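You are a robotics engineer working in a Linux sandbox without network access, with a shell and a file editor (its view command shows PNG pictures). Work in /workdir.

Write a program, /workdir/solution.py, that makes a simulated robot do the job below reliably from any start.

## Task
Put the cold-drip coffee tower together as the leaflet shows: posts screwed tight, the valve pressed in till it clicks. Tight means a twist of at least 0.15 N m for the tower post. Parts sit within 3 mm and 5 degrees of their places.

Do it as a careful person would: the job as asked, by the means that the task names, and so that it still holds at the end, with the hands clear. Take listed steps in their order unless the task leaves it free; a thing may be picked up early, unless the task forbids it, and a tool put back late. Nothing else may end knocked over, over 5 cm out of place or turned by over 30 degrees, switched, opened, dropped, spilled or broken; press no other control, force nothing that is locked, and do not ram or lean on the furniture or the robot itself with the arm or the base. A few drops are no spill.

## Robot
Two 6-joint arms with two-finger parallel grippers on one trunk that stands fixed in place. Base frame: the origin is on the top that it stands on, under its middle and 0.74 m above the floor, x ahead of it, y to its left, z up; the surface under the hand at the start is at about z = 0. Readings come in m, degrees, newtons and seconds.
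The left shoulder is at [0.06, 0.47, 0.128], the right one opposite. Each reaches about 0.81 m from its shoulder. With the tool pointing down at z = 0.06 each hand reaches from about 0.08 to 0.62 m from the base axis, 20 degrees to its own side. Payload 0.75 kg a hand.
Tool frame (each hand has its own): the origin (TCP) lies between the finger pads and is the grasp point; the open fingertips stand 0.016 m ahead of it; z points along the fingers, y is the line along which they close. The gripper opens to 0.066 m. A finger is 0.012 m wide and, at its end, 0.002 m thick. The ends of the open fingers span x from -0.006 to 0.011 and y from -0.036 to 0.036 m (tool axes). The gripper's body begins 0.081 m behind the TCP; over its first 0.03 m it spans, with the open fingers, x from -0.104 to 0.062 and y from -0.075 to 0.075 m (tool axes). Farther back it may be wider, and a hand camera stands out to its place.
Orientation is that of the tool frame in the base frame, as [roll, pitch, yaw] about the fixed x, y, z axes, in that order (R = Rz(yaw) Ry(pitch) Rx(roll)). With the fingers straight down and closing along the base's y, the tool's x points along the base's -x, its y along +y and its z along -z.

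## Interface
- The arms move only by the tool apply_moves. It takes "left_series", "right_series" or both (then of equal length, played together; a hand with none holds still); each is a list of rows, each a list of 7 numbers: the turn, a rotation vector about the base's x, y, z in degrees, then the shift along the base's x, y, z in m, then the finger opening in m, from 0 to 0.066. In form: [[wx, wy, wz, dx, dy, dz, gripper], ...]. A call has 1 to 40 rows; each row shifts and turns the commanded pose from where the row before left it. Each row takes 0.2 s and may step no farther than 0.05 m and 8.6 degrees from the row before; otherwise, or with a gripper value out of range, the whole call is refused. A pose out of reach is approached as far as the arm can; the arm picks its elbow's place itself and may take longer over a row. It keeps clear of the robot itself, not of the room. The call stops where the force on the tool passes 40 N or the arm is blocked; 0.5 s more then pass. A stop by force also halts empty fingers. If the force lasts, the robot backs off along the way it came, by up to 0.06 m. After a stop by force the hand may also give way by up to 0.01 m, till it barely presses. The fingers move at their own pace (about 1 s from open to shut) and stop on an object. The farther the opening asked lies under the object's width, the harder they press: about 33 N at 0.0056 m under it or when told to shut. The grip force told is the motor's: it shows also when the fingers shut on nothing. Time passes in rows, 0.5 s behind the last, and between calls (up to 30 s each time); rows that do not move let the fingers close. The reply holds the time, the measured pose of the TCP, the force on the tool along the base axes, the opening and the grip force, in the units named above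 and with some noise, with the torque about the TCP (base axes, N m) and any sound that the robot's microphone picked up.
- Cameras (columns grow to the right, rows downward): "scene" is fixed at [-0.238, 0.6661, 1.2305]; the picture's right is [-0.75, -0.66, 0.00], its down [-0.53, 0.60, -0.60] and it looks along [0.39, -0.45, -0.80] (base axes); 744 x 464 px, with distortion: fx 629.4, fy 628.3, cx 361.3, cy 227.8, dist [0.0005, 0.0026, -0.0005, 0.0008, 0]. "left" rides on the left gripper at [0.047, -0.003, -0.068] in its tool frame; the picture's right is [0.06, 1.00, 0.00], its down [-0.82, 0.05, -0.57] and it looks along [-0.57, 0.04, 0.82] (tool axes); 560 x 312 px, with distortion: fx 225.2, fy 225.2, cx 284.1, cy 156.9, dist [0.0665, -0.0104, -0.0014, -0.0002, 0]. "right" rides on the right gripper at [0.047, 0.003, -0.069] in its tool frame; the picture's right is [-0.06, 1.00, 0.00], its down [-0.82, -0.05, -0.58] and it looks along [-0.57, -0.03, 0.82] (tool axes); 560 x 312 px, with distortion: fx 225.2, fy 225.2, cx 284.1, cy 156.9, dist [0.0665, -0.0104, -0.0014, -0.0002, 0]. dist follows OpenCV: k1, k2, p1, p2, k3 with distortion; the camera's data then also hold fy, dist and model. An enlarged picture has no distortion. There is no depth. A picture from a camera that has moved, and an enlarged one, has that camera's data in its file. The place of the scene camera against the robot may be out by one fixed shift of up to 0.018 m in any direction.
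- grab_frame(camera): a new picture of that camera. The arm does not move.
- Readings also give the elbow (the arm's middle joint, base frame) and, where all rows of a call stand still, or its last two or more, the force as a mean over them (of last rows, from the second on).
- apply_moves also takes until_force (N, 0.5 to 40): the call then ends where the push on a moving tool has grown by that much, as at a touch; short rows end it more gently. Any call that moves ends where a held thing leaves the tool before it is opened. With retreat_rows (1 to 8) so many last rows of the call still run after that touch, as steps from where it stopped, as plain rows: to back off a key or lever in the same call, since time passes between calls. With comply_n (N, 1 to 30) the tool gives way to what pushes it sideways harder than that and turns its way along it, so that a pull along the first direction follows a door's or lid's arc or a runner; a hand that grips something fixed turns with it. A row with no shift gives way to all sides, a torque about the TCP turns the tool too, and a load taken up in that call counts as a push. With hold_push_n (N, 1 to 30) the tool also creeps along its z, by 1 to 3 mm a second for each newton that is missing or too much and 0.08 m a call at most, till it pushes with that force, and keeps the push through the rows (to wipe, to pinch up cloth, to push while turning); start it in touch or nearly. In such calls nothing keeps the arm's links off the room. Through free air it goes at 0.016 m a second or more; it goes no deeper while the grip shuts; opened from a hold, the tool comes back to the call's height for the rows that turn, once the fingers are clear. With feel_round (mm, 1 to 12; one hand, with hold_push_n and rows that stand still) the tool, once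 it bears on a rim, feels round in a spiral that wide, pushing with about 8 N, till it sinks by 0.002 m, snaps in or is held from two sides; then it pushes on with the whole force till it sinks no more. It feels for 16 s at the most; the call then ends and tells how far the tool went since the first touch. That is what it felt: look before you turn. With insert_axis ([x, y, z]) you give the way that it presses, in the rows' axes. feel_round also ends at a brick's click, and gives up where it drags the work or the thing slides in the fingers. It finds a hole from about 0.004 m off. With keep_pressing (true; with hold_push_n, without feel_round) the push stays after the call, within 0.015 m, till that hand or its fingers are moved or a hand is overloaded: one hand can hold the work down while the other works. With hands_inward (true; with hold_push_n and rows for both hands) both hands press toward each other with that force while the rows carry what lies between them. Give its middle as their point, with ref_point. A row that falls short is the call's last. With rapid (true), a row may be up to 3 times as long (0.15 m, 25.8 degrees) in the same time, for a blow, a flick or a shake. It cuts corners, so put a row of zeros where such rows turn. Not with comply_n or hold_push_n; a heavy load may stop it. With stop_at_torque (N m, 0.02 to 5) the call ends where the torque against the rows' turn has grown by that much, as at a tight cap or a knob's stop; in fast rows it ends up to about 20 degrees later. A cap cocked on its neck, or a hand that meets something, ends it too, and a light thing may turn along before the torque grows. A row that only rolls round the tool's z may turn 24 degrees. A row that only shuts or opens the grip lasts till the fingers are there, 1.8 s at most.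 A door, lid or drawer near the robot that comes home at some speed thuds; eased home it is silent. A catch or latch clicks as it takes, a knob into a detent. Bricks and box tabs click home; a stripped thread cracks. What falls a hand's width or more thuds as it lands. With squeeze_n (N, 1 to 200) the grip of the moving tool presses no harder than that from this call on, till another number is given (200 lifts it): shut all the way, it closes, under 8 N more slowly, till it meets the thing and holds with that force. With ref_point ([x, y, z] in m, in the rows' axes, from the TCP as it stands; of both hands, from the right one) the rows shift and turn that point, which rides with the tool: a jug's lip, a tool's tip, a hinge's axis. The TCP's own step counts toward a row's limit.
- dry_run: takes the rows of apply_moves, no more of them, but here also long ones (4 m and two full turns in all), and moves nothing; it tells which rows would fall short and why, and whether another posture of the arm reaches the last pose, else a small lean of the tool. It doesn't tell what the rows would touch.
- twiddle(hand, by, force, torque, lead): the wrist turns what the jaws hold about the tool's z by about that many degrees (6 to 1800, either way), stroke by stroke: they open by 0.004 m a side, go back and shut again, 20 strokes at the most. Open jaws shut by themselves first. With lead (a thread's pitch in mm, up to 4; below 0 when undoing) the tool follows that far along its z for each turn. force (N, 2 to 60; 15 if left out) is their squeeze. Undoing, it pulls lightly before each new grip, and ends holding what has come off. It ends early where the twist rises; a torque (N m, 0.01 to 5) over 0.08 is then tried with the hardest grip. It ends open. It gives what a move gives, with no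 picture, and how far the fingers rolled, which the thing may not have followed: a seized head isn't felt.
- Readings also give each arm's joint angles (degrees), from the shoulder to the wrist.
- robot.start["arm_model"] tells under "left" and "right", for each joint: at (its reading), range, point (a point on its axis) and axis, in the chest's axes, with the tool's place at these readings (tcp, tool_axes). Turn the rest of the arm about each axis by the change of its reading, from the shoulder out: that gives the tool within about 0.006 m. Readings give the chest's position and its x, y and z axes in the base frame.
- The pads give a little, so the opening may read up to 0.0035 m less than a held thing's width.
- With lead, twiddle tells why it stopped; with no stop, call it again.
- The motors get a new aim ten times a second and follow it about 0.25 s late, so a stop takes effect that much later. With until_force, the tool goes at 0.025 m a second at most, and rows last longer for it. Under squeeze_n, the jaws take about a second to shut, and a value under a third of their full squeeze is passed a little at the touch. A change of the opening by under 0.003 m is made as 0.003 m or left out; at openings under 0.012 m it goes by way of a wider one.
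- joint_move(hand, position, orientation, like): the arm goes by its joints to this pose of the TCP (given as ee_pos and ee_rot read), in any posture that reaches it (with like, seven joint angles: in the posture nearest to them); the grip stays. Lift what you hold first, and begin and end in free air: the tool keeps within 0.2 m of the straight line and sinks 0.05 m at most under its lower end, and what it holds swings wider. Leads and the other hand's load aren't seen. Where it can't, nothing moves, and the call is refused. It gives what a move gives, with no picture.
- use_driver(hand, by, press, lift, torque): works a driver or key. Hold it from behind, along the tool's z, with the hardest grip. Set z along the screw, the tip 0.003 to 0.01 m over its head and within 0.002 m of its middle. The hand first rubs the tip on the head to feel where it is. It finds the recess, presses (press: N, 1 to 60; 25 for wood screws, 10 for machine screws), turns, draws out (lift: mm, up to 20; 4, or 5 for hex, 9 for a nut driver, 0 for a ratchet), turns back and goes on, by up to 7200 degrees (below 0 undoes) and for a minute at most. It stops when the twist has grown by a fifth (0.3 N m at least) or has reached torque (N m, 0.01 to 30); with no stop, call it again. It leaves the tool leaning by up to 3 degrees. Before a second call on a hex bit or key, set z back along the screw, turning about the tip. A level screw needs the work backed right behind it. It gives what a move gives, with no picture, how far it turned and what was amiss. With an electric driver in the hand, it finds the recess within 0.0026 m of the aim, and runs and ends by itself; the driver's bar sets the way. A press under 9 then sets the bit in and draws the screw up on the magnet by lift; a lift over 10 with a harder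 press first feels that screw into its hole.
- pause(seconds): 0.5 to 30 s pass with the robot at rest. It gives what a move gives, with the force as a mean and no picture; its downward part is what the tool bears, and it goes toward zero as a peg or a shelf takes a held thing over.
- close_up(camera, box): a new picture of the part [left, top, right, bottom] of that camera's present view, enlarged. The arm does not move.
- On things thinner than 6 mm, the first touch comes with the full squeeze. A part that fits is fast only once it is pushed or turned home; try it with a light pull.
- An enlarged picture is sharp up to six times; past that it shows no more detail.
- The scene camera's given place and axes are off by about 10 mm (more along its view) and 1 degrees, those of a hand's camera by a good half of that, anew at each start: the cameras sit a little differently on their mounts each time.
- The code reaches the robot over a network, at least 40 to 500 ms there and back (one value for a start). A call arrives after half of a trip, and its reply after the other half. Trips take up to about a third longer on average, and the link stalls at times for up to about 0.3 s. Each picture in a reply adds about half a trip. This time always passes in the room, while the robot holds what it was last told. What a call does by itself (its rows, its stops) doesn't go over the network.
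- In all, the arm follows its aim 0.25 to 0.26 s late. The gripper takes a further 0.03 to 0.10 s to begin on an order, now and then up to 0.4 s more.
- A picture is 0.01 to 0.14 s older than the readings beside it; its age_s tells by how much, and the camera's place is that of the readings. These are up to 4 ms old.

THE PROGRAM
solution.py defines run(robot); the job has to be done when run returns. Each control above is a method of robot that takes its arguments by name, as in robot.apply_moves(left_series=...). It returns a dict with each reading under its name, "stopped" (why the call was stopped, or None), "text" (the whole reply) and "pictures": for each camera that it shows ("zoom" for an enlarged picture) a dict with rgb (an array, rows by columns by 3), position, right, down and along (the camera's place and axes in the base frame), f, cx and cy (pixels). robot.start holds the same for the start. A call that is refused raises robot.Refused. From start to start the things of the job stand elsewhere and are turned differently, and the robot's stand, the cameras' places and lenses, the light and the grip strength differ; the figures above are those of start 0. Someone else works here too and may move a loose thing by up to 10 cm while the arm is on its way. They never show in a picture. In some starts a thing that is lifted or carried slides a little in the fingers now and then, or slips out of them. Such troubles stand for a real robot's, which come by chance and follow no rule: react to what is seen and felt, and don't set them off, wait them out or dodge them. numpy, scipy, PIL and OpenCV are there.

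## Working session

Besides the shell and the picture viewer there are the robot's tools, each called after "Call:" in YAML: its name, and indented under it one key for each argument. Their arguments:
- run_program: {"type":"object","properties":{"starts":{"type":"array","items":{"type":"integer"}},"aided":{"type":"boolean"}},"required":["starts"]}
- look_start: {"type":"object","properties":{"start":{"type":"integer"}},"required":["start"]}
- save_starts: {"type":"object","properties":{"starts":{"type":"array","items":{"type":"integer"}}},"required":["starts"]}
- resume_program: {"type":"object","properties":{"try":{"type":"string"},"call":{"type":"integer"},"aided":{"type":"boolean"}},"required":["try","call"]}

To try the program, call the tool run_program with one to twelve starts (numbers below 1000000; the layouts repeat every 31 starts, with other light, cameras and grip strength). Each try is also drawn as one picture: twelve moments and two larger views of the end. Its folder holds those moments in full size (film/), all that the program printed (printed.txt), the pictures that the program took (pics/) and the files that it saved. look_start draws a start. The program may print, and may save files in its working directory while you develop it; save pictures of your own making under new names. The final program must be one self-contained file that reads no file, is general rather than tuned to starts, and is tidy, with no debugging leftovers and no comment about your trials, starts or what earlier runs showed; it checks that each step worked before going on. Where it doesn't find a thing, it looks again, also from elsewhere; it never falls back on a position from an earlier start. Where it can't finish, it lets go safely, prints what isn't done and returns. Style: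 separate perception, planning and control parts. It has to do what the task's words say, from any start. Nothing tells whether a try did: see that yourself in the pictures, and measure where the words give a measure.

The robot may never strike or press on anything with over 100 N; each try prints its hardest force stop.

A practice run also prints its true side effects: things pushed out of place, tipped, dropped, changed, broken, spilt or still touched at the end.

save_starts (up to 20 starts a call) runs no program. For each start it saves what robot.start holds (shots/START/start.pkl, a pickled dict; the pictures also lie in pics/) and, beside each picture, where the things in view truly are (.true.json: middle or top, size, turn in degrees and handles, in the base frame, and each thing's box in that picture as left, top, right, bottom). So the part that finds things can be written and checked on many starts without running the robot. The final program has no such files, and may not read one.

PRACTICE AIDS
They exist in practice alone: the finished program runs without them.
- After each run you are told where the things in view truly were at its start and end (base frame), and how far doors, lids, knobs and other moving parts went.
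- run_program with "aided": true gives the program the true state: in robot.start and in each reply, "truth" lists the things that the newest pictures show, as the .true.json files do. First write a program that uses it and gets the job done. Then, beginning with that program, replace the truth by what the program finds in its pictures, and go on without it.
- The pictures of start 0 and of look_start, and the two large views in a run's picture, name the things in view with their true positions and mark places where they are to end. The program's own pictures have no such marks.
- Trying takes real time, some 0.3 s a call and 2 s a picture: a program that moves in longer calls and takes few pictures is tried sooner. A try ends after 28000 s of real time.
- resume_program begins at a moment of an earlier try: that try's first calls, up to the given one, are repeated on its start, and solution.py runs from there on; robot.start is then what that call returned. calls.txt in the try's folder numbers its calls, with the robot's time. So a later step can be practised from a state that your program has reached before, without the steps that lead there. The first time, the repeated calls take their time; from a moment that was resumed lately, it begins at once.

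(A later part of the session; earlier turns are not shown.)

```bash
cd /workdir && wc -l src/*.py && cat src/35_search.py
```

```text
   114 src/00_head.py
   232 src/10_solids.py
    40 src/12_parts.py
    20 src/14_furniture.py
    51 src/20_arm_model.py
    46 src/22_robot_shapes.py
   358 src/30_vision.py
   141 src/35_search.py
   183 src/40_estimate.py
   331 src/45_world.py
   148 src/50_room.py
    36 src/52_views.py
   220 src/54_grasps.py
    81 src/56_errands.py
   174 src/70_control.py
   356 src/75_hand.py
   375 src/80_task.py
  2906 total


@dataclass
class Find:
    """A place (base frame) at which a picture seems to show a shape."""
    shape: Shape
    pose: np.ndarray
    score: float
    support: float = 0.0


def on_table(shape, attitude):
    """The pose with this attitude at which the shape just touches the table, its centre over the origin."""
    x, y, _ = attitude[:3, :3] @ shape.centre
    return shift(-x, -y, -carry(attitude, shape.skin)[:, Z].min()) @ attitude


@functools.cache
def resting_tilts(shape):
    """The tilts at which a shape can rest on the table, upright first."""
    if not shape.round:
        return [0.0]
    profile = shape.solids[0].profile
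    section = np.vstack([profile, profile * [-1, 1]])
    middle = np.array([0, np.average(shape.skin[:, Z])])
    hull = ConvexHull(section)
    tilts = {0.0}
    for (start, end), (outward, upward, _) in zip(section[hull.simplices], hull.equations):
        if outward > -1e-6 and (middle - start) @ (end - start) > 0 and (middle - end) @ (start - end) > 0:
            tilts.add(round(abs(np.arctan2(outward, -upward)), 3))
    return sorted(tilts)


def attitudes(shape, tilts):
    """Poses on the table at these tilts, turned every way that looks different."""
    yaws = np.arange(0, 360, 20 if shape.round else 12) * DEG
    return [on_table(shape, turn(Z, yaw) @ turn(Y, tilt))
            for tilt in tilts for yaw in (yaws[:1] if shape.round and np.sin(tilt) < 0.01 else yaws)]


def in_work_area(points):
    return np.all((points[..., :2] > WORK_AREA[0]) & (points[..., :2] < WORK_AREA[1]), axis=-1)


def coloured_solid(shape):
    return next(solid for solid in shape.solids if shape.colour in solid.materials)


def patches(view, camera, shape, count):
    """The middles of the patches of a shape's main colour, as points over the table."""
    level = 2 if view.size[0] > 800 else 1
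    evidence = np.maximum(view.maps(level)[1:-1, 1:-1, shape.colour], 0).astype(np.float32) / 70
    size = view.focal * coloured_solid(shape).radius / (1.3 * camera[Z, 3]) / 2 ** level
    smooth = cv2.GaussianBlur(evidence, (0, 0), max(0.3 * size, 1), borderType=cv2.BORDER_CONSTANT)
    rows, columns = np.nonzero((smooth == ndimage.maximum_filter(smooth, int(0.7 * size) + 3)) & (smooth > 0.12))
    rays = view.rays((np.column_stack([columns, rows]) + 0.5) * 2 ** level - 0.5) @ camera[:3, :3].T
    points = camera[:3, 3] + rays * (min(shape.centre[Z], 0.04) - camera[Z, 3]) / np.minimum(rays[:, Z:], -1e-3)
    order = np.argsort(-smooth[rows, columns])
    return points[order][in_work_area(points[order])][:count]


def search(view, camera, shape, tilts, points):
    """The likeliest poses of a shape that rests near the points at one of the tilts; `camera` is the view's pose."""
    to_camera = inverse(camera)
    ways, solid = attitudes(shape, tilts), coloured_solid(shape)
    reach = max(0.5 * solid.radius, 0.02)
    steps = np.linspace(-reach, reach, 11)
    grid = shift(*np.array(np.meshgrid(steps, steps)).reshape(2, -1))
    finds = []
    for point in points:
        rough = []
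        for way in ways:
            pose = shift(*(point - carry(way, solid.centre[None])[0])[:2]) @ way
            template = Template(view, shape, to_camera @ pose, [])
            scores = template.score(to_camera @ grid @ pose, coarser=1)
            rough.append(Find(shape, grid[scores.argmax()] @ pose, scores.max()))
        rough.sort(key=lambda find: -find.score)
        finds += [polished(view, camera, find) for find in rough[:3] if find.score > max(0.15, 0.7 * rough[0].score)]
    return finds


def polished(view, camera, find):
    """A rough find, moved to where it fits best."""
    shape, pose = find.shape, inverse(camera) @ find.pose
    lean = 7 * DEG if shape in (DARK_SHELF, PALE_SHELF) or tilt_of(find.pose) > 0.1 else 1 * DEG
    step = max(0.08 * min(shape.radius, 0.1), 3 * MM)
    axes = np.kron(np.eye(2), camera[:3, :3].T)
    spread = axes @ np.diag([step, step, 3 * MM + 0.6 * lean * shape.radius, lean, lean, 6 * DEG]) ** 2 @ axes.T
    for width in (1, 0.3):
        pose = best_pose(Template(view, shape, pose, []).score, pose, spread * width ** 2, draws=300)
    match = fit_edges(view, shape, pose, spread, pose, [], 2 ** view.level_for(shape, pose))
    return Find(shape, camera @ (match.pose if match else pose), find.score, match.support if match else 0.0)


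def merit(view, camera, find):
    """How sure a find is, judged on the part of it that nothing else accounts for."""
    pose = inverse(camera) @ find.pose
    template = Template(view, find.shape, pose, [])
    share = template.open_share(pose)
    score = template.score(pose[None])[0] / max(share, 0.6)
    return 0.6 * score + 0.4 * min(find.support / max(share, 0.6), 1) - 0.1 * (tilt_of(find.pose) > 0.3)


def surest(finds, shapes, enough):
    """The best find, once the listed shapes are shared out over the places where something was found."""
    centres = np.array([carry(find.pose, find.shape.centre[None])[0] for find in finds])
    sites = np.argmax(length(centres[:, None, :2] - centres[:, :2]) < 0.025, axis=1)
    margins = np.array([[(find.score - enough) * (find.shape is shape) for find in finds] for shape in shapes])
    table = np.stack([np.max(margins * (sites == site), axis=1).clip(0) for site in range(len(finds))], axis=1)
    row, site = max(zip(*linear_sum_assignment(table, maximize=True)), key=lambda pair: table[pair])
    return finds[np.argmax(margins[row] * (sites == site))] if table[row, site] > 0 else None


def identify(view, camera, shapes):
    """Finds as many of the listed shapes as the picture shows: large before small, upright before toppled."""
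    missing, found = list(shapes), []
    for smallest, enough, toppled in ((0.08, 0.8, False), (0.08, 0.68, True), (0, 0.84, False), (0, 0.72, True)):
        finds = [find for shape in dict.fromkeys(missing) if shape.radius > smallest
                 for find in search(view, camera, shape, resting_tilts(shape)[:None if toppled else 1],
                                    patches(view, camera, shape, 4 + 2 * missing.count(shape)))]
        while finds:
            for find in finds:
                find.score = merit(view, camera, find)
            best = surest(finds, missing, enough)
            if best is None:
                break
            found.append(best)
            missing.remove(best.shape)
            view.claim(best.shape, inverse(camera) @ best.pose)
            finds = [find for find in finds if find.shape in missing and find is not best and find.score > 0.4]
    return found


def likeliest_pose(views, shape, pose, floors):
    """How a shape lies near a pose, on one of the floors, by the vote of some views with their cameras' poses."""
    rivals = [Find(shape, pose, 0.0)]
    for (view, camera), floor in itertools.product(views, floors):
        finds = search(view, shift(z=-floor) @ camera, shape, resting_tilts(shape), carry(pose, shape.centre[None]))
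        rivals += [Find(shape, shift(z=floor) @ find.pose, find.score) for find in finds]
    votes = [sum(merit(view, camera, polished(view, camera, find)) for view, camera in views) for find in rivals]
    return rivals[np.argmax(votes)].pose
```

```bash
cd /workdir && cat src/45_world.py
```

```text
def camera_pose(picture):
    left, _, right = np.linalg.svd(np.column_stack([picture["right"], picture["down"], picture["along"]]))
    return frame(left @ right, picture["position"])


def doubt(along, up, lean, spin):
    """A doubt about a pose, from millimetres along and across a level face and degrees of lean and spin."""
    return np.array([along * MM, along * MM, up * MM, lean * DEG, lean * DEG, spin * DEG])


class Camera:
    """A camera's mount, on the stand or on a hand, and its lens."""

    def __init__(self, name, link, estimate):
        picture = link.reading["pictures"][name]
        self.lens = View(picture)
        self.white = self.lens.white
        self.mount = camera_pose(picture)
        if name in HANDS:
            self.mount = inverse(link.tool(name)) @ self.mount
        self.unknown = estimate.unknown(doubt(4.5, 7, 0.45, 0.45) if name in HANDS else doubt(13, 13, 0.9, 0.9))

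    def box_round(self, points):
        """The part of the camera's view that shows the points (camera axes), in the view's proportions."""
        size = self.lens.size
        pixels = self.lens.project(points[points[:, Z] > 0.02]).clip(0, size)
        if len(pixels) == 0:
            return [0, 0, *size.tolist()]
        half = size / 2 * np.clip(1.15 * np.max(np.ptp(pixels, axis=0) / size), 1 / 6, 1)
        middle = np.clip((pixels.min(axis=0) + pixels.max(axis=0)) / 2, half, size - half)
        return np.concatenate([middle - half, middle + half]).round().astype(int).tolist()


@dataclass(eq=False)
class Thing:
    """A thing on the table, in a hand or seated on another thing; or one whose place is not known."""
    shape: Shape
    bearer: object = None       # None for the table, a hand's name, or a Thing
    nominal: np.ndarray = None  # the pose of its pivot in the bearer's axes
    unknown: Unknown = None
    pivot: np.ndarray = None
    last_seen: np.ndarray = None
    turned: float = 0.0         # how far it has been screwed on

    @property
    def known(self):
        return self.nominal is not None

    @property
    def seated(self):
        return isinstance(self.bearer, Thing)

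    def place_on(self, parent):
        return Place(Place(parent, self.nominal, self.unknown), shift(*-self.pivot))

    @property
    def local(self):
        return self.place_on(None).pose


@dataclass(eq=False)
class Shot:
    """A view, with the places that the camera and the hands had when it was taken."""
    name: str
    view: View
    camera: Place
    stances: dict
    openings: dict
    verdicts: dict = field(default_factory=dict)


class World:
    """What is known of the things and of the robot's own flaws, and the means to find out more."""
    SLACK = np.diag(doubt(0.4, 0.4, 0.3, 0.3)) ** 2
    GATE = 45

    def __init__(self, link, shapes):
        self.link, self.estimate = link, Estimate()
        self.flaws = {hand: Flaws(hand, self.estimate) for hand in HANDS}
        self.cameras = {name: Camera(name, link, self.estimate) for name in ("scene", *HANDS)}
        self.finger_errors = {hand: self.estimate.unknown(doubt(0.5, 1.2, 0.5, 0.5)) for hand in HANDS}
        self.things = [Thing(shape) for shape in shapes]
        self._stances = {}

    # Where things are

    def links(self, hand):
        return self.flaws[hand].links(self.link.joints(hand))

    def tool(self, hand):
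        return self.links(hand)[-1]

    def mount(self, name):
        return nudged(self.cameras[name].mount, self.cameras[name].unknown.value)

    def pose(self, thing):
        """The pose of a thing, a hand or (for None) the table."""
        if isinstance(thing, Thing):
            return self.pose(thing.bearer) @ thing.local
        return self.tool(thing) if thing else np.eye(4)

    def centre(self, thing):
        return carry(self.pose(thing), thing.shape.centre[None])[0]

    def held_by(self, hand):
        return next((thing for thing in self.things if thing.bearer == hand), None)

    def root(self, thing):
        return self.root(thing.bearer) if thing.seated else thing

    def tower(self, thing):
        """All that stands on the same foot as the thing."""
        return [other for other in self.things if self.root(other) is self.root(thing)]

    def placed(self):
        return [thing for thing in self.things if self.root(thing).known]

    def lost(self):
        return [thing for thing in self.things if not thing.known]

    def assume(self, thing, pose, how_far, bearer=None, pivot=None):
        """Starts afresh on a thing's place: near this pose, borne by the bearer, turning about the pivot."""
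        thing.bearer, thing.pivot = bearer, thing.shape.centre if pivot is None else pivot
        thing.nominal = inverse(self.pose(bearer)) @ pose @ shift(*thing.pivot)
        thing.unknown = self.estimate.unknown(how_far)

    def assume_loose(self, thing, pose, along, spin=3):
        """As `assume`, for a thing that stands flat on the table or else lies some other way."""
        upright = tilt_of(pose) < 7 * DEG and abs(pose[Z, 3]) < 10 * MM
        if thing.shape is BASE or (upright and thing.shape not in (DARK_SHELF, PALE_SHELF)):
            flat = shift(*pose[:2, 3]) @ turn(Z, np.arctan2(pose[Y, X], pose[X, X]))
            self.assume(thing, flat, doubt(along, 0.15, 0.08, spin), pivot=np.zeros(3))
        else:
            self.assume(thing, pose, doubt(along, min(along, 8), min(along, 6), max(spin, min(along, 6))))

    def loosen(self, thing, how_far):
        """Allows for a thing having moved a little on its bearer."""
        self.assume(thing, self.pose(thing), how_far, thing.bearer, thing.pivot)

    def loosen_on_table(self, thing, along):
        """Allows for a thing having been pushed by some millimetres."""
        if self.stands_flat(thing):
            self.assume_loose(thing, self.pose(thing), along, spin=0.5 * along)
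        else:
            self.loosen(thing, doubt(along, 0.75 * along, 0.75 * along, 0.75 * along))

    def stands_flat(self, thing):
        pose = self.pose(thing)
        return thing.bearer is None and tilt_of(pose) < 1 * DEG and abs(pose[Z, 3]) < 2 * MM

    def lose(self, thing):
        thing.last_seen = self.centre(thing)
        thing.bearer = thing.nominal = None

    def sum_up(self):
        """Closes the account of the shots so far; they can't be read again."""
        unknowns = [camera.unknown for camera in self.cameras.values()] + list(self.finger_errors.values())
        unknowns += [unknown for flaws in self.flaws.values() for unknown in (flaws.foot.unknown, flaws.offsets)]
        self.estimate.sum_up(unknowns + [thing.unknown for thing in self.things if thing.known])
        self._stances = {}

    # Taking pictures

    def photograph(self, name, points=None):
        """A close-up round the points (base frame), or of all that the camera sees."""
        camera = self.cameras[name]
        to_camera = inverse(self.pose(name if name in HANDS else None) @ self.mount(name))
        box = camera.box_round(np.zeros((0, 3)) if points is None else carry(to_camera, points))
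        return self._shot(name, self.link.close_up(name, box))

    def panorama(self):
        """The whole work area as the scene camera sees it, put together from close-ups."""
        lens, pose = self.cameras["scene"].lens, self.mount("scene")
        corners = np.array(list(itertools.product(*WORK_AREA.T, (0, 0.12))))
        pixels = lens.project(carry(inverse(pose), corners)).clip(0, lens.size)
        low, span = pixels.min(axis=0), np.ptp(pixels, axis=0)
        magnification = 950 * length(pose[:3, 3] - corners.mean(axis=0)) / lens.focal
        counts = np.ceil(span * magnification / lens.size - 0.25).clip(1).astype(int)
        tile = np.minimum(lens.size * (np.max(span / counts / lens.size) + 0.01), lens.size)
        starts = np.linspace(low, low + span - tile, counts.max()).clip(0, lens.size - tile)
        starts = [np.linspace(starts[0, k], starts[-1, k], counts[k]) for k in (X, Y)]
        boxes = [np.concatenate([start, start + tile]).astype(int).tolist() for start in itertools.product(*starts)]
        return self._shot("scene", mosaic([self.link.close_up("scene", box) for box in boxes]))

    def _shot(self, name, picture):
        for hand in HANDS:
            q = self.link.joints(hand)
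            if hand not in self._stances or np.abs(q - self._stances[hand].q).max() > 0.2 * DEG:
                self._stances[hand] = Stance(self.flaws[hand], q, self.estimate)
        camera, view = self.cameras[name], View(picture)
        place = Place(self._stances.get(name), camera.mount, camera.unknown)
        view.balance(place.pose, camera.white)
        camera.white = view.white
        return Shot(name, view, place, dict(self._stances), {hand: self.link.opening(hand) for hand in HANDS})

    def _place(self, thing, shot):
        if isinstance(thing, Thing):
            return thing.place_on(self._place(thing.bearer, shot))
        return shot.stances.get(thing)

    def surroundings(self, shot, but=None):
        """The robot and the known things as shapes and poses in the shot's camera axes."""
        items = FIXTURES + [(thing.shape, self._place(thing, shot).pose) for thing in self.placed() if thing is not but]
        for hand, stance in shot.stances.items():
            shapes = arm_shapes(self.flaws[hand].links(stance.q), shot.openings[hand])
            items += shapes[-2:] if hand == shot.name else shapes
        to_camera = inverse(shot.camera.pose)
        return [(shape, to_camera @ pose) for shape, pose in items]

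    # Reading pictures

    def observe(self, shot, thing):
        """True if the shot shows the thing where it is expected, False if not, None if it can't tell."""
        question = thing.unknown, self.root(thing).unknown
        if not shot.verdicts.get(question):
            shot.verdicts[question] = self._observe(shot, thing)
        return shot.verdicts[question]

    def _observe(self, shot, thing):
        place, shape = self._place(thing, shot), thing.shape
        guess, spread = self.estimate.expect(shot.camera, place)
        points = carry(guess, shape.skin)
        if shot.view.shows(points).mean() < 0.2 or shot.view.focal * shape.radius < 13 * length(points[0]):
            return None
        everything = self.surroundings(shot, thing)
        opaque = [item for item in everything if not item[0].clear]
        for slack, blockers in ((1, opaque), (1, everything), (30, opaque)):
            match = match_shape(shot.view, shape, guess, spread + slack * self.SLACK, blockers)
            if match is None or match.share < 0.25:
                return None
            if match.support > 0.55 and self.estimate.add(Sighting(shot.camera, place, match, thing), self.GATE):
                return True
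            if match.share < 0.55 and blockers is everything:
                return None
        return False

    def review(self, shot, first=()):
        """Observes all known things, the given ones first and the largest next; returns the verdicts."""
        things = sorted(self.placed(), key=lambda thing: (thing not in first, thing.shape.clear, -thing.shape.radius))
        furniture = (LEAFLET, RACK, BLOCK)
        return {thing: self.observe(shot, thing) for thing in things if thing.shape not in furniture}

    def look(self, name, things, around=()):
        """Takes a close-up of the things and of the points around, and reviews it."""
        points = np.vstack([carry(self.pose(thing), thing.shape.skin) for thing in things] + list(around))
        shot = self.photograph(name, points)
        return shot, self.review(shot, things)

    def look_harder(self, shots, thing, usual):
        """Searches the shots ever farther round a thing's place, beyond the usual doubt; True if it is seen."""
        for times in (2.5, 6):
            self.loosen(thing, usual * times)
            if any([self.observe(shot, thing) for shot in shots]):
                return True
        self.loosen(thing, usual)
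        return False

    def verify(self, shots, support):
        """Like `observe_tower`, but a tower that has been pushed a little is followed."""
        verdict = self.observe_tower(shots, support)
        for along in (4, 12, 1.5):
            if verdict is False:
                self.loosen_on_table(self.root(support), along)
                verdict = bool(self.observe_tower(shots, support))
        return verdict

    def observe_tower(self, shots, support):
        """Like `observe`, for the tower that a support is part of."""
        parts = sorted(self.tower(support), key=lambda part: (part.shape.clear, -part.shape.radius))
        telling = [part for part in parts if part is support or not part.shape.round]
        verdicts = {part: [self.observe(shot, part) for shot in shots] for part in parts}
        seen = [part for part in parts if True in verdicts[part]]
        if set(seen) & set(telling) or sum(part.shape is POST for part in seen) > 1:
            return True
        return False if any(False in verdicts[part] for part in telling) else None

    def observe_fingers(self, shot):
        """Ties a hand's camera to its fingertips."""
        ends, roots = fingers(shot.openings[shot.name])
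        place = Place(shot.stances[shot.name], np.eye(4), self.finger_errors[shot.name])
        guess, spread = self.estimate.expect(shot.camera, place)
        match = match_shape(shot.view, ends, guess, spread + self.SLACK, [(roots, guess)])
        return bool(match and match.support > 0.5
                    and self.estimate.add(Sighting(shot.camera, place, match, Thing(ends)), self.GATE))

    def _unexplained(self, shot):
        """The shot's view without all that the known things account for, and its camera's pose."""
        view = View(shot.view.picture)
        view.white = shot.view.white
        for shape, pose in self.surroundings(shot):
            view.claim(shape, pose)
        return view, shot.camera.pose

    def reconsider(self, shots, thing):
        """Lets the shots decide anew how a loose thing lies."""
        pose, centre, floors = self.pose(thing), self.centre(thing), [0]
        self.disown(thing)
        for other in self.placed():
            if not other.bearer and other.shape.distance(carry(inverse(self.pose(other)), centre[None]))[0] < 0.04:
                floors += BEARERS.get(other.shape, [])
        views = [self._unexplained(shot) for shot in shots]
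        self.assume_loose(thing, likeliest_pose(views, thing.shape, pose, floors), 8)

    def find(self, shots, things=None):
        """Searches the shots for the lost things, and keeps each find that the shots bear out."""
        for shot in shots:
            lost = [thing for thing in things or self.things if not thing.known]
            if not lost:
                return
            for find in identify(*self._unexplained(shot), [thing.shape for thing in lost]):
                thing = next(thing for thing in lost if thing.shape is find.shape and not thing.known)
                self.assume_loose(thing, find.pose, 15)
                if self.observe(shot, thing):
                    self.estimate.widen(thing.unknown, 5)
                self.confirm(shots, [thing])

    def confirm(self, shots, things=None):
        """Forgets the things that the shots speak against."""
        for thing in things or self.placed():
            verdicts = [self.observe(shot, thing) for shot in shots]
            if 3 * verdicts.count(False) > verdicts.count(True):
                self.disown(thing)

    def disown(self, thing):
        """Forgets a find that turned out wrong, along with what was concluded from it."""
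        self.estimate.sightings = [sighting for sighting in self.estimate.sightings
                                   if sighting.thing is not thing]
        self.lose(thing)
        self.estimate.solve(1)
```

```bash
cd /workdir && cat src/80_task.py
```

```text
# ======================================================================================
# TASK
# ======================================================================================

@dataclass(frozen=True)
class Step:
    """A line of the leaflet, in millimetres: a part goes onto its support, and in by `depth`."""
    shape: Shape
    support: Shape
    at: tuple
    depth: float
    drops: tuple = (0,)
    fastening: float = 0    # how much of the way is made by screwing or pressing
    twist: float = 0        # the degrees by which it is started on its thread
    roomy: bool = False


STEPS = [
    Step(CARAFE, BASE, (0, 0, 24), 6),
    Step(FUNNEL, CARAFE, (0, 0, 65), 7, roomy=True),
    Step(DARK_SHELF, BASE, (0, 0, 124), 22),
    *(Step(POST, BASE, (x, y, 136), 10, fastening=5, twist=30) for x, y in STUDS),
    Step(CUP, DARK_SHELF, (0, 0, -6), 18),
    Step(STONE, CUP, (0, 0, 21.5), 52.5, (0, 4, 8, 13, 18), roomy=True),
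    Step(DISH, CUP, (0, 0, 67), 7, roomy=True),
    Step(PALE_SHELF, BASE, (0, 0, 222), 14),
    Step(VALVE, PALE_SHELF, (0, 0, -12), 24, fastening=3),
    Step(FLASK, VALVE, (0, 0, 29), 11),
    Step(LID, FLASK, (0, 0, 72), 8, roomy=True),
]
FURNITURE = [LEAFLET, RACK, BLOCK]


class Scout:
    """Gets to know the table, and finds again what has moved."""
    SWEEP = [(0.3, 0), (0.3, -0.3), (0.5, 0), (0.5, -0.3), (0.15, -0.2), (0.3, 0.25), (0.15, 0.2), (0.55, 0.2),
             (0.3, -0.5)]

    def __init__(self, world, hands):
        self.world, self.hands = world, hands

    def turn_of(self, name):
        """Gets the other arm out of the way, and returns the named hand."""
        self.hands[OTHER_HAND[name]].park()
        return self.hands[name]

    def fold_arms(self):
        eye = self.world.mount("scene")[:3, 3]
        points = np.array(list(itertools.product(np.linspace(0.1, 0.55, 8), np.linspace(-0.5, 0.4, 12), (0, 0.1))))
        for hand in self.hands.values():
            hand.parking = parking(hand.name, eye, points, 1.0 + 3 * (np.abs(points[:, Y]) < 0.15))[0]
            hand.arm.take_over()
            hand.arm.follow([at_waist(FOLDED[0], hand.arm.q[WAIST]), hand.parking], 0.2)

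    def survey(self, base):
        """Finds all things, and calibrates the arms and the cameras on them."""
        world = self.world
        self.fold_arms()
        shots = [world.panorama()]
        world.find(shots, [base])
        world.find(shots)
        if not base.known:
            self.search()
        if not base.known:
            raise Trouble("the base can't be found")
        for hand in self.hands.values():
            inward = -1 if hand.name == "left" else 1
            targets = [(carry(world.pose(base), 0.06 * UP[None])[0], 0.3)] * 3
            targets += [(SHOULDERS[hand.name] * [1, 1, 0] + turn(Z, inward * waist * DEG)[:3, X] * 0.34, 0.38)
                        for waist in (80, 45, 5)]
            seen_from = []
            for target, distance in targets:
                if shot := self.turn_of(hand.name).look_from_afar(target, distance, seen_from):
                    shots.append(shot)
                    world.observe_fingers(shot)
                    world.review(shot, [base])
                    world.estimate.solve(1)
        world.confirm(shots)
        world.find(shots[:0:-1] + shots[:1])
        for thing in self.loose_parts():
            if thing.shape.round and not world.stands_flat(thing):
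                self.study(thing)
        world.estimate.solve()

    def study(self, thing):
        """Looks at a newly found thing from several sides, and forgets it if that doesn't bear it out."""
        world = self.world
        shots = [world.photograph("scene", carry(world.pose(thing), thing.shape.skin))]
        shots += self.views(world.centre(thing), 0.27, 2)
        if thing.shape.round:
            world.reconsider(shots, thing)
        world.confirm(shots, [thing])

    def views(self, target, distance, count, points=None):
        """Shots of a place by the empty hands, the nearer hand first, each from a new posture."""
        for name in sorted(HANDS, key=lambda name: length(SHOULDERS[name] - target)):
            seen_from = []
            while count and len(seen_from) < 2 and not self.hands[name].held:
                if not (shot := self.turn_of(name).look_from_afar(target, distance, seen_from, points)):
                    break
                count -= 1
                yield shot

    def loose_parts(self):
        return [thing for thing in self.world.placed() if thing.bearer is None and thing.shape not in FURNITURE]

    def missing(self):
        return [thing for thing in self.world.lost() if thing.shape not in FURNITURE]

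    def take_stock(self):
        """Checks from the scene camera that the loose parts are still where they were."""
        world = self.world
        for hand in self.hands.values():
            if not hand.held:
                hand.park()
        for thing in self.loose_parts():
            world.loosen_on_table(thing, 2)
        shot = world.panorama()
        for thing, verdict in world.review(shot).items():
            if thing.shape is BASE:
                if world.verify([shot], thing) is False:
                    world.lose(thing)
            elif verdict is False and thing.bearer is None:
                world.loosen_on_table(thing, 8)
                if world.look("scene", [thing])[1][thing] is False:
                    world.lose(thing)

    def _searching_views(self):
        for hand in self.hands.values():
            hand.park()
        places = [thing.last_seen * [1, 1, 0] for thing in self.missing() if thing.last_seen is not None]
        around = 0.13 * np.array(list(itertools.product((-1, 1), (-1, 1), (0, 1))))
        for place in places:
            yield self.world.photograph("scene", place + around)
        yield self.world.panorama()
        for place in places:
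            yield from self.views(place, 0.3, 2)
        colours = [thing.shape.colour for thing in self.missing()]
        for place in [self.world.centre(thing) for thing in self.loose_parts() if thing.shape.colour in colours]:
            yield from self.views(place, 0.25, 1)
        for place in self.SWEEP:
            yield from self.views(np.array([*place, 0]), 0.3, 1)

    def search(self):
        """Looks for the missing parts: where they were last seen, at the parts that look alike, then all over."""
        world, views = self.world, self._searching_views()
        while self.missing() and (shot := next(views, None)):
            if shot.name in HANDS:
                world.confirm([shot], [thing for thing in self.loose_parts() if thing.shape is not BASE])
            wanted = self.missing()
            world.find([shot])
            for thing in wanted:
                if thing.known:
                    self.study(thing)


class Builder:
    """Puts the tower together, step by step."""
    ATTEMPTS = 14

    def __init__(self, robot):
        self.world = World(Link(robot), [BASE, *FURNITURE, *(step.shape for step in STEPS)])
        self.hands = {name: Hand(self.world, name) for name in HANDS}
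        self.scout = Scout(self.world, self.hands)
        self.base = self.world.things[0]
        self.parts = {}         # the thing that was chosen for each step
        self.done = []
        self.failures = []      # the errands that went wrong
        self.goes = []          # the hands that have tried to fasten the present part
        self.errand = None

    def room_of(self, name, *but, caution=1):
        return Room(self.world, name, but, self.hands[OTHER_HAND[name]].parking, caution)

    def dispatcher(self, thing, seat, caution):
        return Dispatcher(self.world, [self.room_of(name, thing, caution=caution) for name in HANDS], thing, seat)

    def loaded_hand(self):
        return next((hand for hand in self.hands.values() if hand.held), None)

    def seat_of(self, step):
        support = next(thing for thing in self.world.things if thing.shape is step.support)
        proud, drops = step.fastening * MM, tuple(drop * MM for drop in step.drops)
        local = shift(*np.array(step.at) * MM + proud * UP)
        return Seat(support, local, step.depth * MM - proud, drops, step.twist * DEG, proud, step.roomy)

    def remoteness(self, step):
        place = self.seat_of(step).pose(self.world)[:3, 3]
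        return min(length(place - SHOULDERS[name]) for name in HANDS)

    def build(self):
        """Follows the leaflet; of the posts, the farthest goes first, while none stands in its way."""
        self.scout.survey(self.base)
        for _, alike in itertools.groupby(STEPS, lambda step: step.shape):
            for step in sorted(alike, key=self.remoteness, reverse=True):
                self.install(step)
                self.done.append(step)

    def install(self, step):
        """Works at a step till it is done; each attempt goes on from how things are then."""
        self.world.link.clicks, self.goes = 0, []
        for attempt in range(self.ATTEMPTS):
            try:
                self.world.sum_up()
                if attempt:
                    self.recover(step)
                if self.is_placed(step) or self.place(step):
                    return self.fasten(step) if step.fastening else None
            except Exception as trouble:
                print(f"{step.shape.name}: {trouble}")
                self.failures += [self.errand] if self.errand else []
        raise Trouble(f"the {step.shape.name} could not be put in its place")

    def is_placed(self, step):
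        return step in self.parts and self.parts[step].seated

    def recover(self, step):
        """Gets the hands clear and looks how things are."""
        for hand in self.hands.values():
            hand.recover()
        self.scout.take_stock()
        thing, seat = self.parts.get(step), self.seat_of(step)
        if thing and not thing.known and self.base.known:
            last_seen = thing.last_seen
            if length((last_seen - seat.pose(self.world)[:3, 3])[:2]) < 0.04 and not self.check(thing, seat):
                thing.last_seen = last_seen

    def place(self, step):
        """Brings the step's part to its seat, or only to a better place on the table; tells which."""
        world, hand = self.world, self.loaded_hand()
        if not hand or not self.base.known:
            self.scout.search()
        if not self.base.known:
            raise Trouble("the base can't be found")
        if not hand:
            hand = self.fetch(step)
        elif self.failures.count(self.errand) > 1:
            self.put_down(hand, self.seat_of(step), self.failures.count(self.errand) - 2)
            return False
        thing, seat = self.errand.thing, self.errand.seat
        if not seat.support:
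            hand.put_down(seat)
            return False
        world.loosen_on_table(self.base, 1)
        hand.insert(seat, hand.bring(seat, self.overhead()), self.hands[OTHER_HAND[hand.name]])
        if seat.twist:
            hand.swing(shift(*seat.pose(world)[:3, 3]), -seat.twist)
            thing.turned = seat.twist
        hand.let_go()
        if not self.check(thing, seat, hand):
            raise Trouble(f"the {step.shape.name} has not stayed in its place")
        return True

    def fetch(self, step):
        """Picks up a part for the step; returns the hand that holds it."""
        self.errand = None
        things = [thing for thing in self.scout.loose_parts() if thing.shape is step.shape]
        if not things:
            raise Trouble(f"the {step.shape.name} can't be found")
        for caution in (1, 0.6):
            errands = [self.dispatcher(thing, self.seat_of(step), caution).errand(self.failures) for thing in things]
            errand = min(errands, key=lambda errand: errand.cost)
            if np.isfinite(errand.cost):
                break
        else:
            raise Trouble(f"no hand can bring the {step.shape.name} to its place")
        self.errand, self.parts[step] = errand, errand.thing
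        hand = self.scout.turn_of(errand.hand)
        hand.take(errand.thing, errand.grasp)
        hand.rise(0.04)
        hand.inspect()
        return hand

    def put_down(self, hand, bound_for, attempt):
        """Sets the held part down on the table, at another place with each attempt."""
        ways = self.dispatcher(hand.held, bound_for, 0.6).ways_down(hand.grasp)
        if not ways:
            raise Trouble(f"there is no place to put the {hand.held.shape.name} down")
        hand.put_down(ways[attempt % len(ways)])

    def overhead(self):
        return max(self.world.pose(thing)[Z, 3] + thing.shape.height for thing in self.world.tower(self.base)) + 0.015

    def check(self, thing, seat, hand=None):
        """Looks whether a thing is in its seat. If not, it counts as loose from here on, or as lost."""
        world, shots = self.world, []
        usual = doubt(1.5, 2 + seat.proud / MM / 2, 2.5, 1.5)

        def expect():
            world.assume(thing, shift(z=-seat.proud / 2) @ seat.pose(world), usual, seat.support)

        expect()
        shots += [hand.look(thing)[0]] if hand else []
        shots.append(world.look("scene", [thing])[0])
        more = self.scout.views(world.centre(thing), 0.22, 3, carry(world.pose(thing), thing.shape.skin))
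        while True:
            seen = any([world.observe(shot, thing) for shot in shots]) or world.look_harder(shots, thing, usual)
            if seen and seat.takes(world, thing):
                break
            if not (shot := next(more, None)):
                world.assume_loose(thing, world.pose(thing), 3)
                verdicts = [world.observe(shot, thing) for shot in shots]
                if verdicts.count(True) <= max(verdicts.count(False), 1):
                    world.disown(thing)
                return False
            expect()
            world.review(shot)
            shots.insert(0, shot)
        if not seat.proud:
            world.assume(thing, seat.pose(world), doubt(0.7, 0.3, 0.3, 0.4), seat.support)
            for shot in shots:
                world.observe(shot, thing)
        return True

    def fasten(self, step):
        """Screws or presses the step's part home, and checks that it is."""
        world, thing, seat = self.world, self.parts[step], self.seat_of(step)
        self.errand = None
        hand = self.screw(thing) if step.shape is POST else self.press(thing)
        world.loosen_on_table(self.base, 2)
        if not self.check(thing, seat, hand):
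            raise Trouble(f"the {step.shape.name} has come out of its place")
        home = shift(z=-seat.proud) @ seat.pose(world)
        if world.pose(thing)[Z, 3] - home[Z, 3] > 3 * MM:
            raise Trouble(f"the {step.shape.name} is not home")
        world.assume(thing, home, doubt(0.3, 0.3, 0.3, 0.4), seat.support)

    def screw(self, post):
        axis = shift(*self.world.pose(post)[:3, 3])
        strokes = {name: best_stroke(self.room_of(name), axis) for name in HANDS}
        hand = self.hand_for("turn the post", {name: stroke.cost for name, stroke in strokes.items()})
        hand.screw(post, strokes[hand.name])
        return hand

    def press(self, valve):
        if self.world.link.clicks:
            return None
        floor = carry(self.world.pose(valve), 29 * MM * UP[None])[0]
        pokes = {name: best_poke(self.room_of(name), floor) for name in HANDS}
        hand = self.hand_for("press the valve", {name: cost for name, (cost, _) in pokes.items()})
        hand.press(valve, pokes[hand.name][1])
        if not self.world.link.clicks:
            raise Trouble("the valve has not clicked")
        return hand

    def hand_for(self, work, costs):
        """The hand for which some work is easiest; one that has had a go at it already counts for less."""
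        name = min(HANDS, key=lambda name: costs[name] + self.goes.count(name))
        if not np.isfinite(costs[name]):
            raise Trouble(f"no hand can {work}")
        self.goes.append(name)
        return self.scout.turn_of(name)

    def finish(self):
        """Lets go of what is still held, and gets the hands clear."""
        for hand, attempt in itertools.product(self.hands.values(), range(3)):
            try:
                if hand.held or not hand.parked:
                    hand.recover()
                if hand.held:
                    self.put_down(hand, next(rests(self.world, hand.held)), attempt)
                hand.park()
            except Exception as trouble:
                print(f"{hand.name} hand: {trouble}")


def run(robot):
    builder = Builder(robot)
    try:
        builder.build()
    except Exception as trouble:
        print(f"Stopped: {trouble}.")
    builder.finish()
    left = [step.shape.name for step in STEPS if step not in builder.done]
    print("Not done: " + ", ".join(left) + "." if left else "The tower is built.")
```

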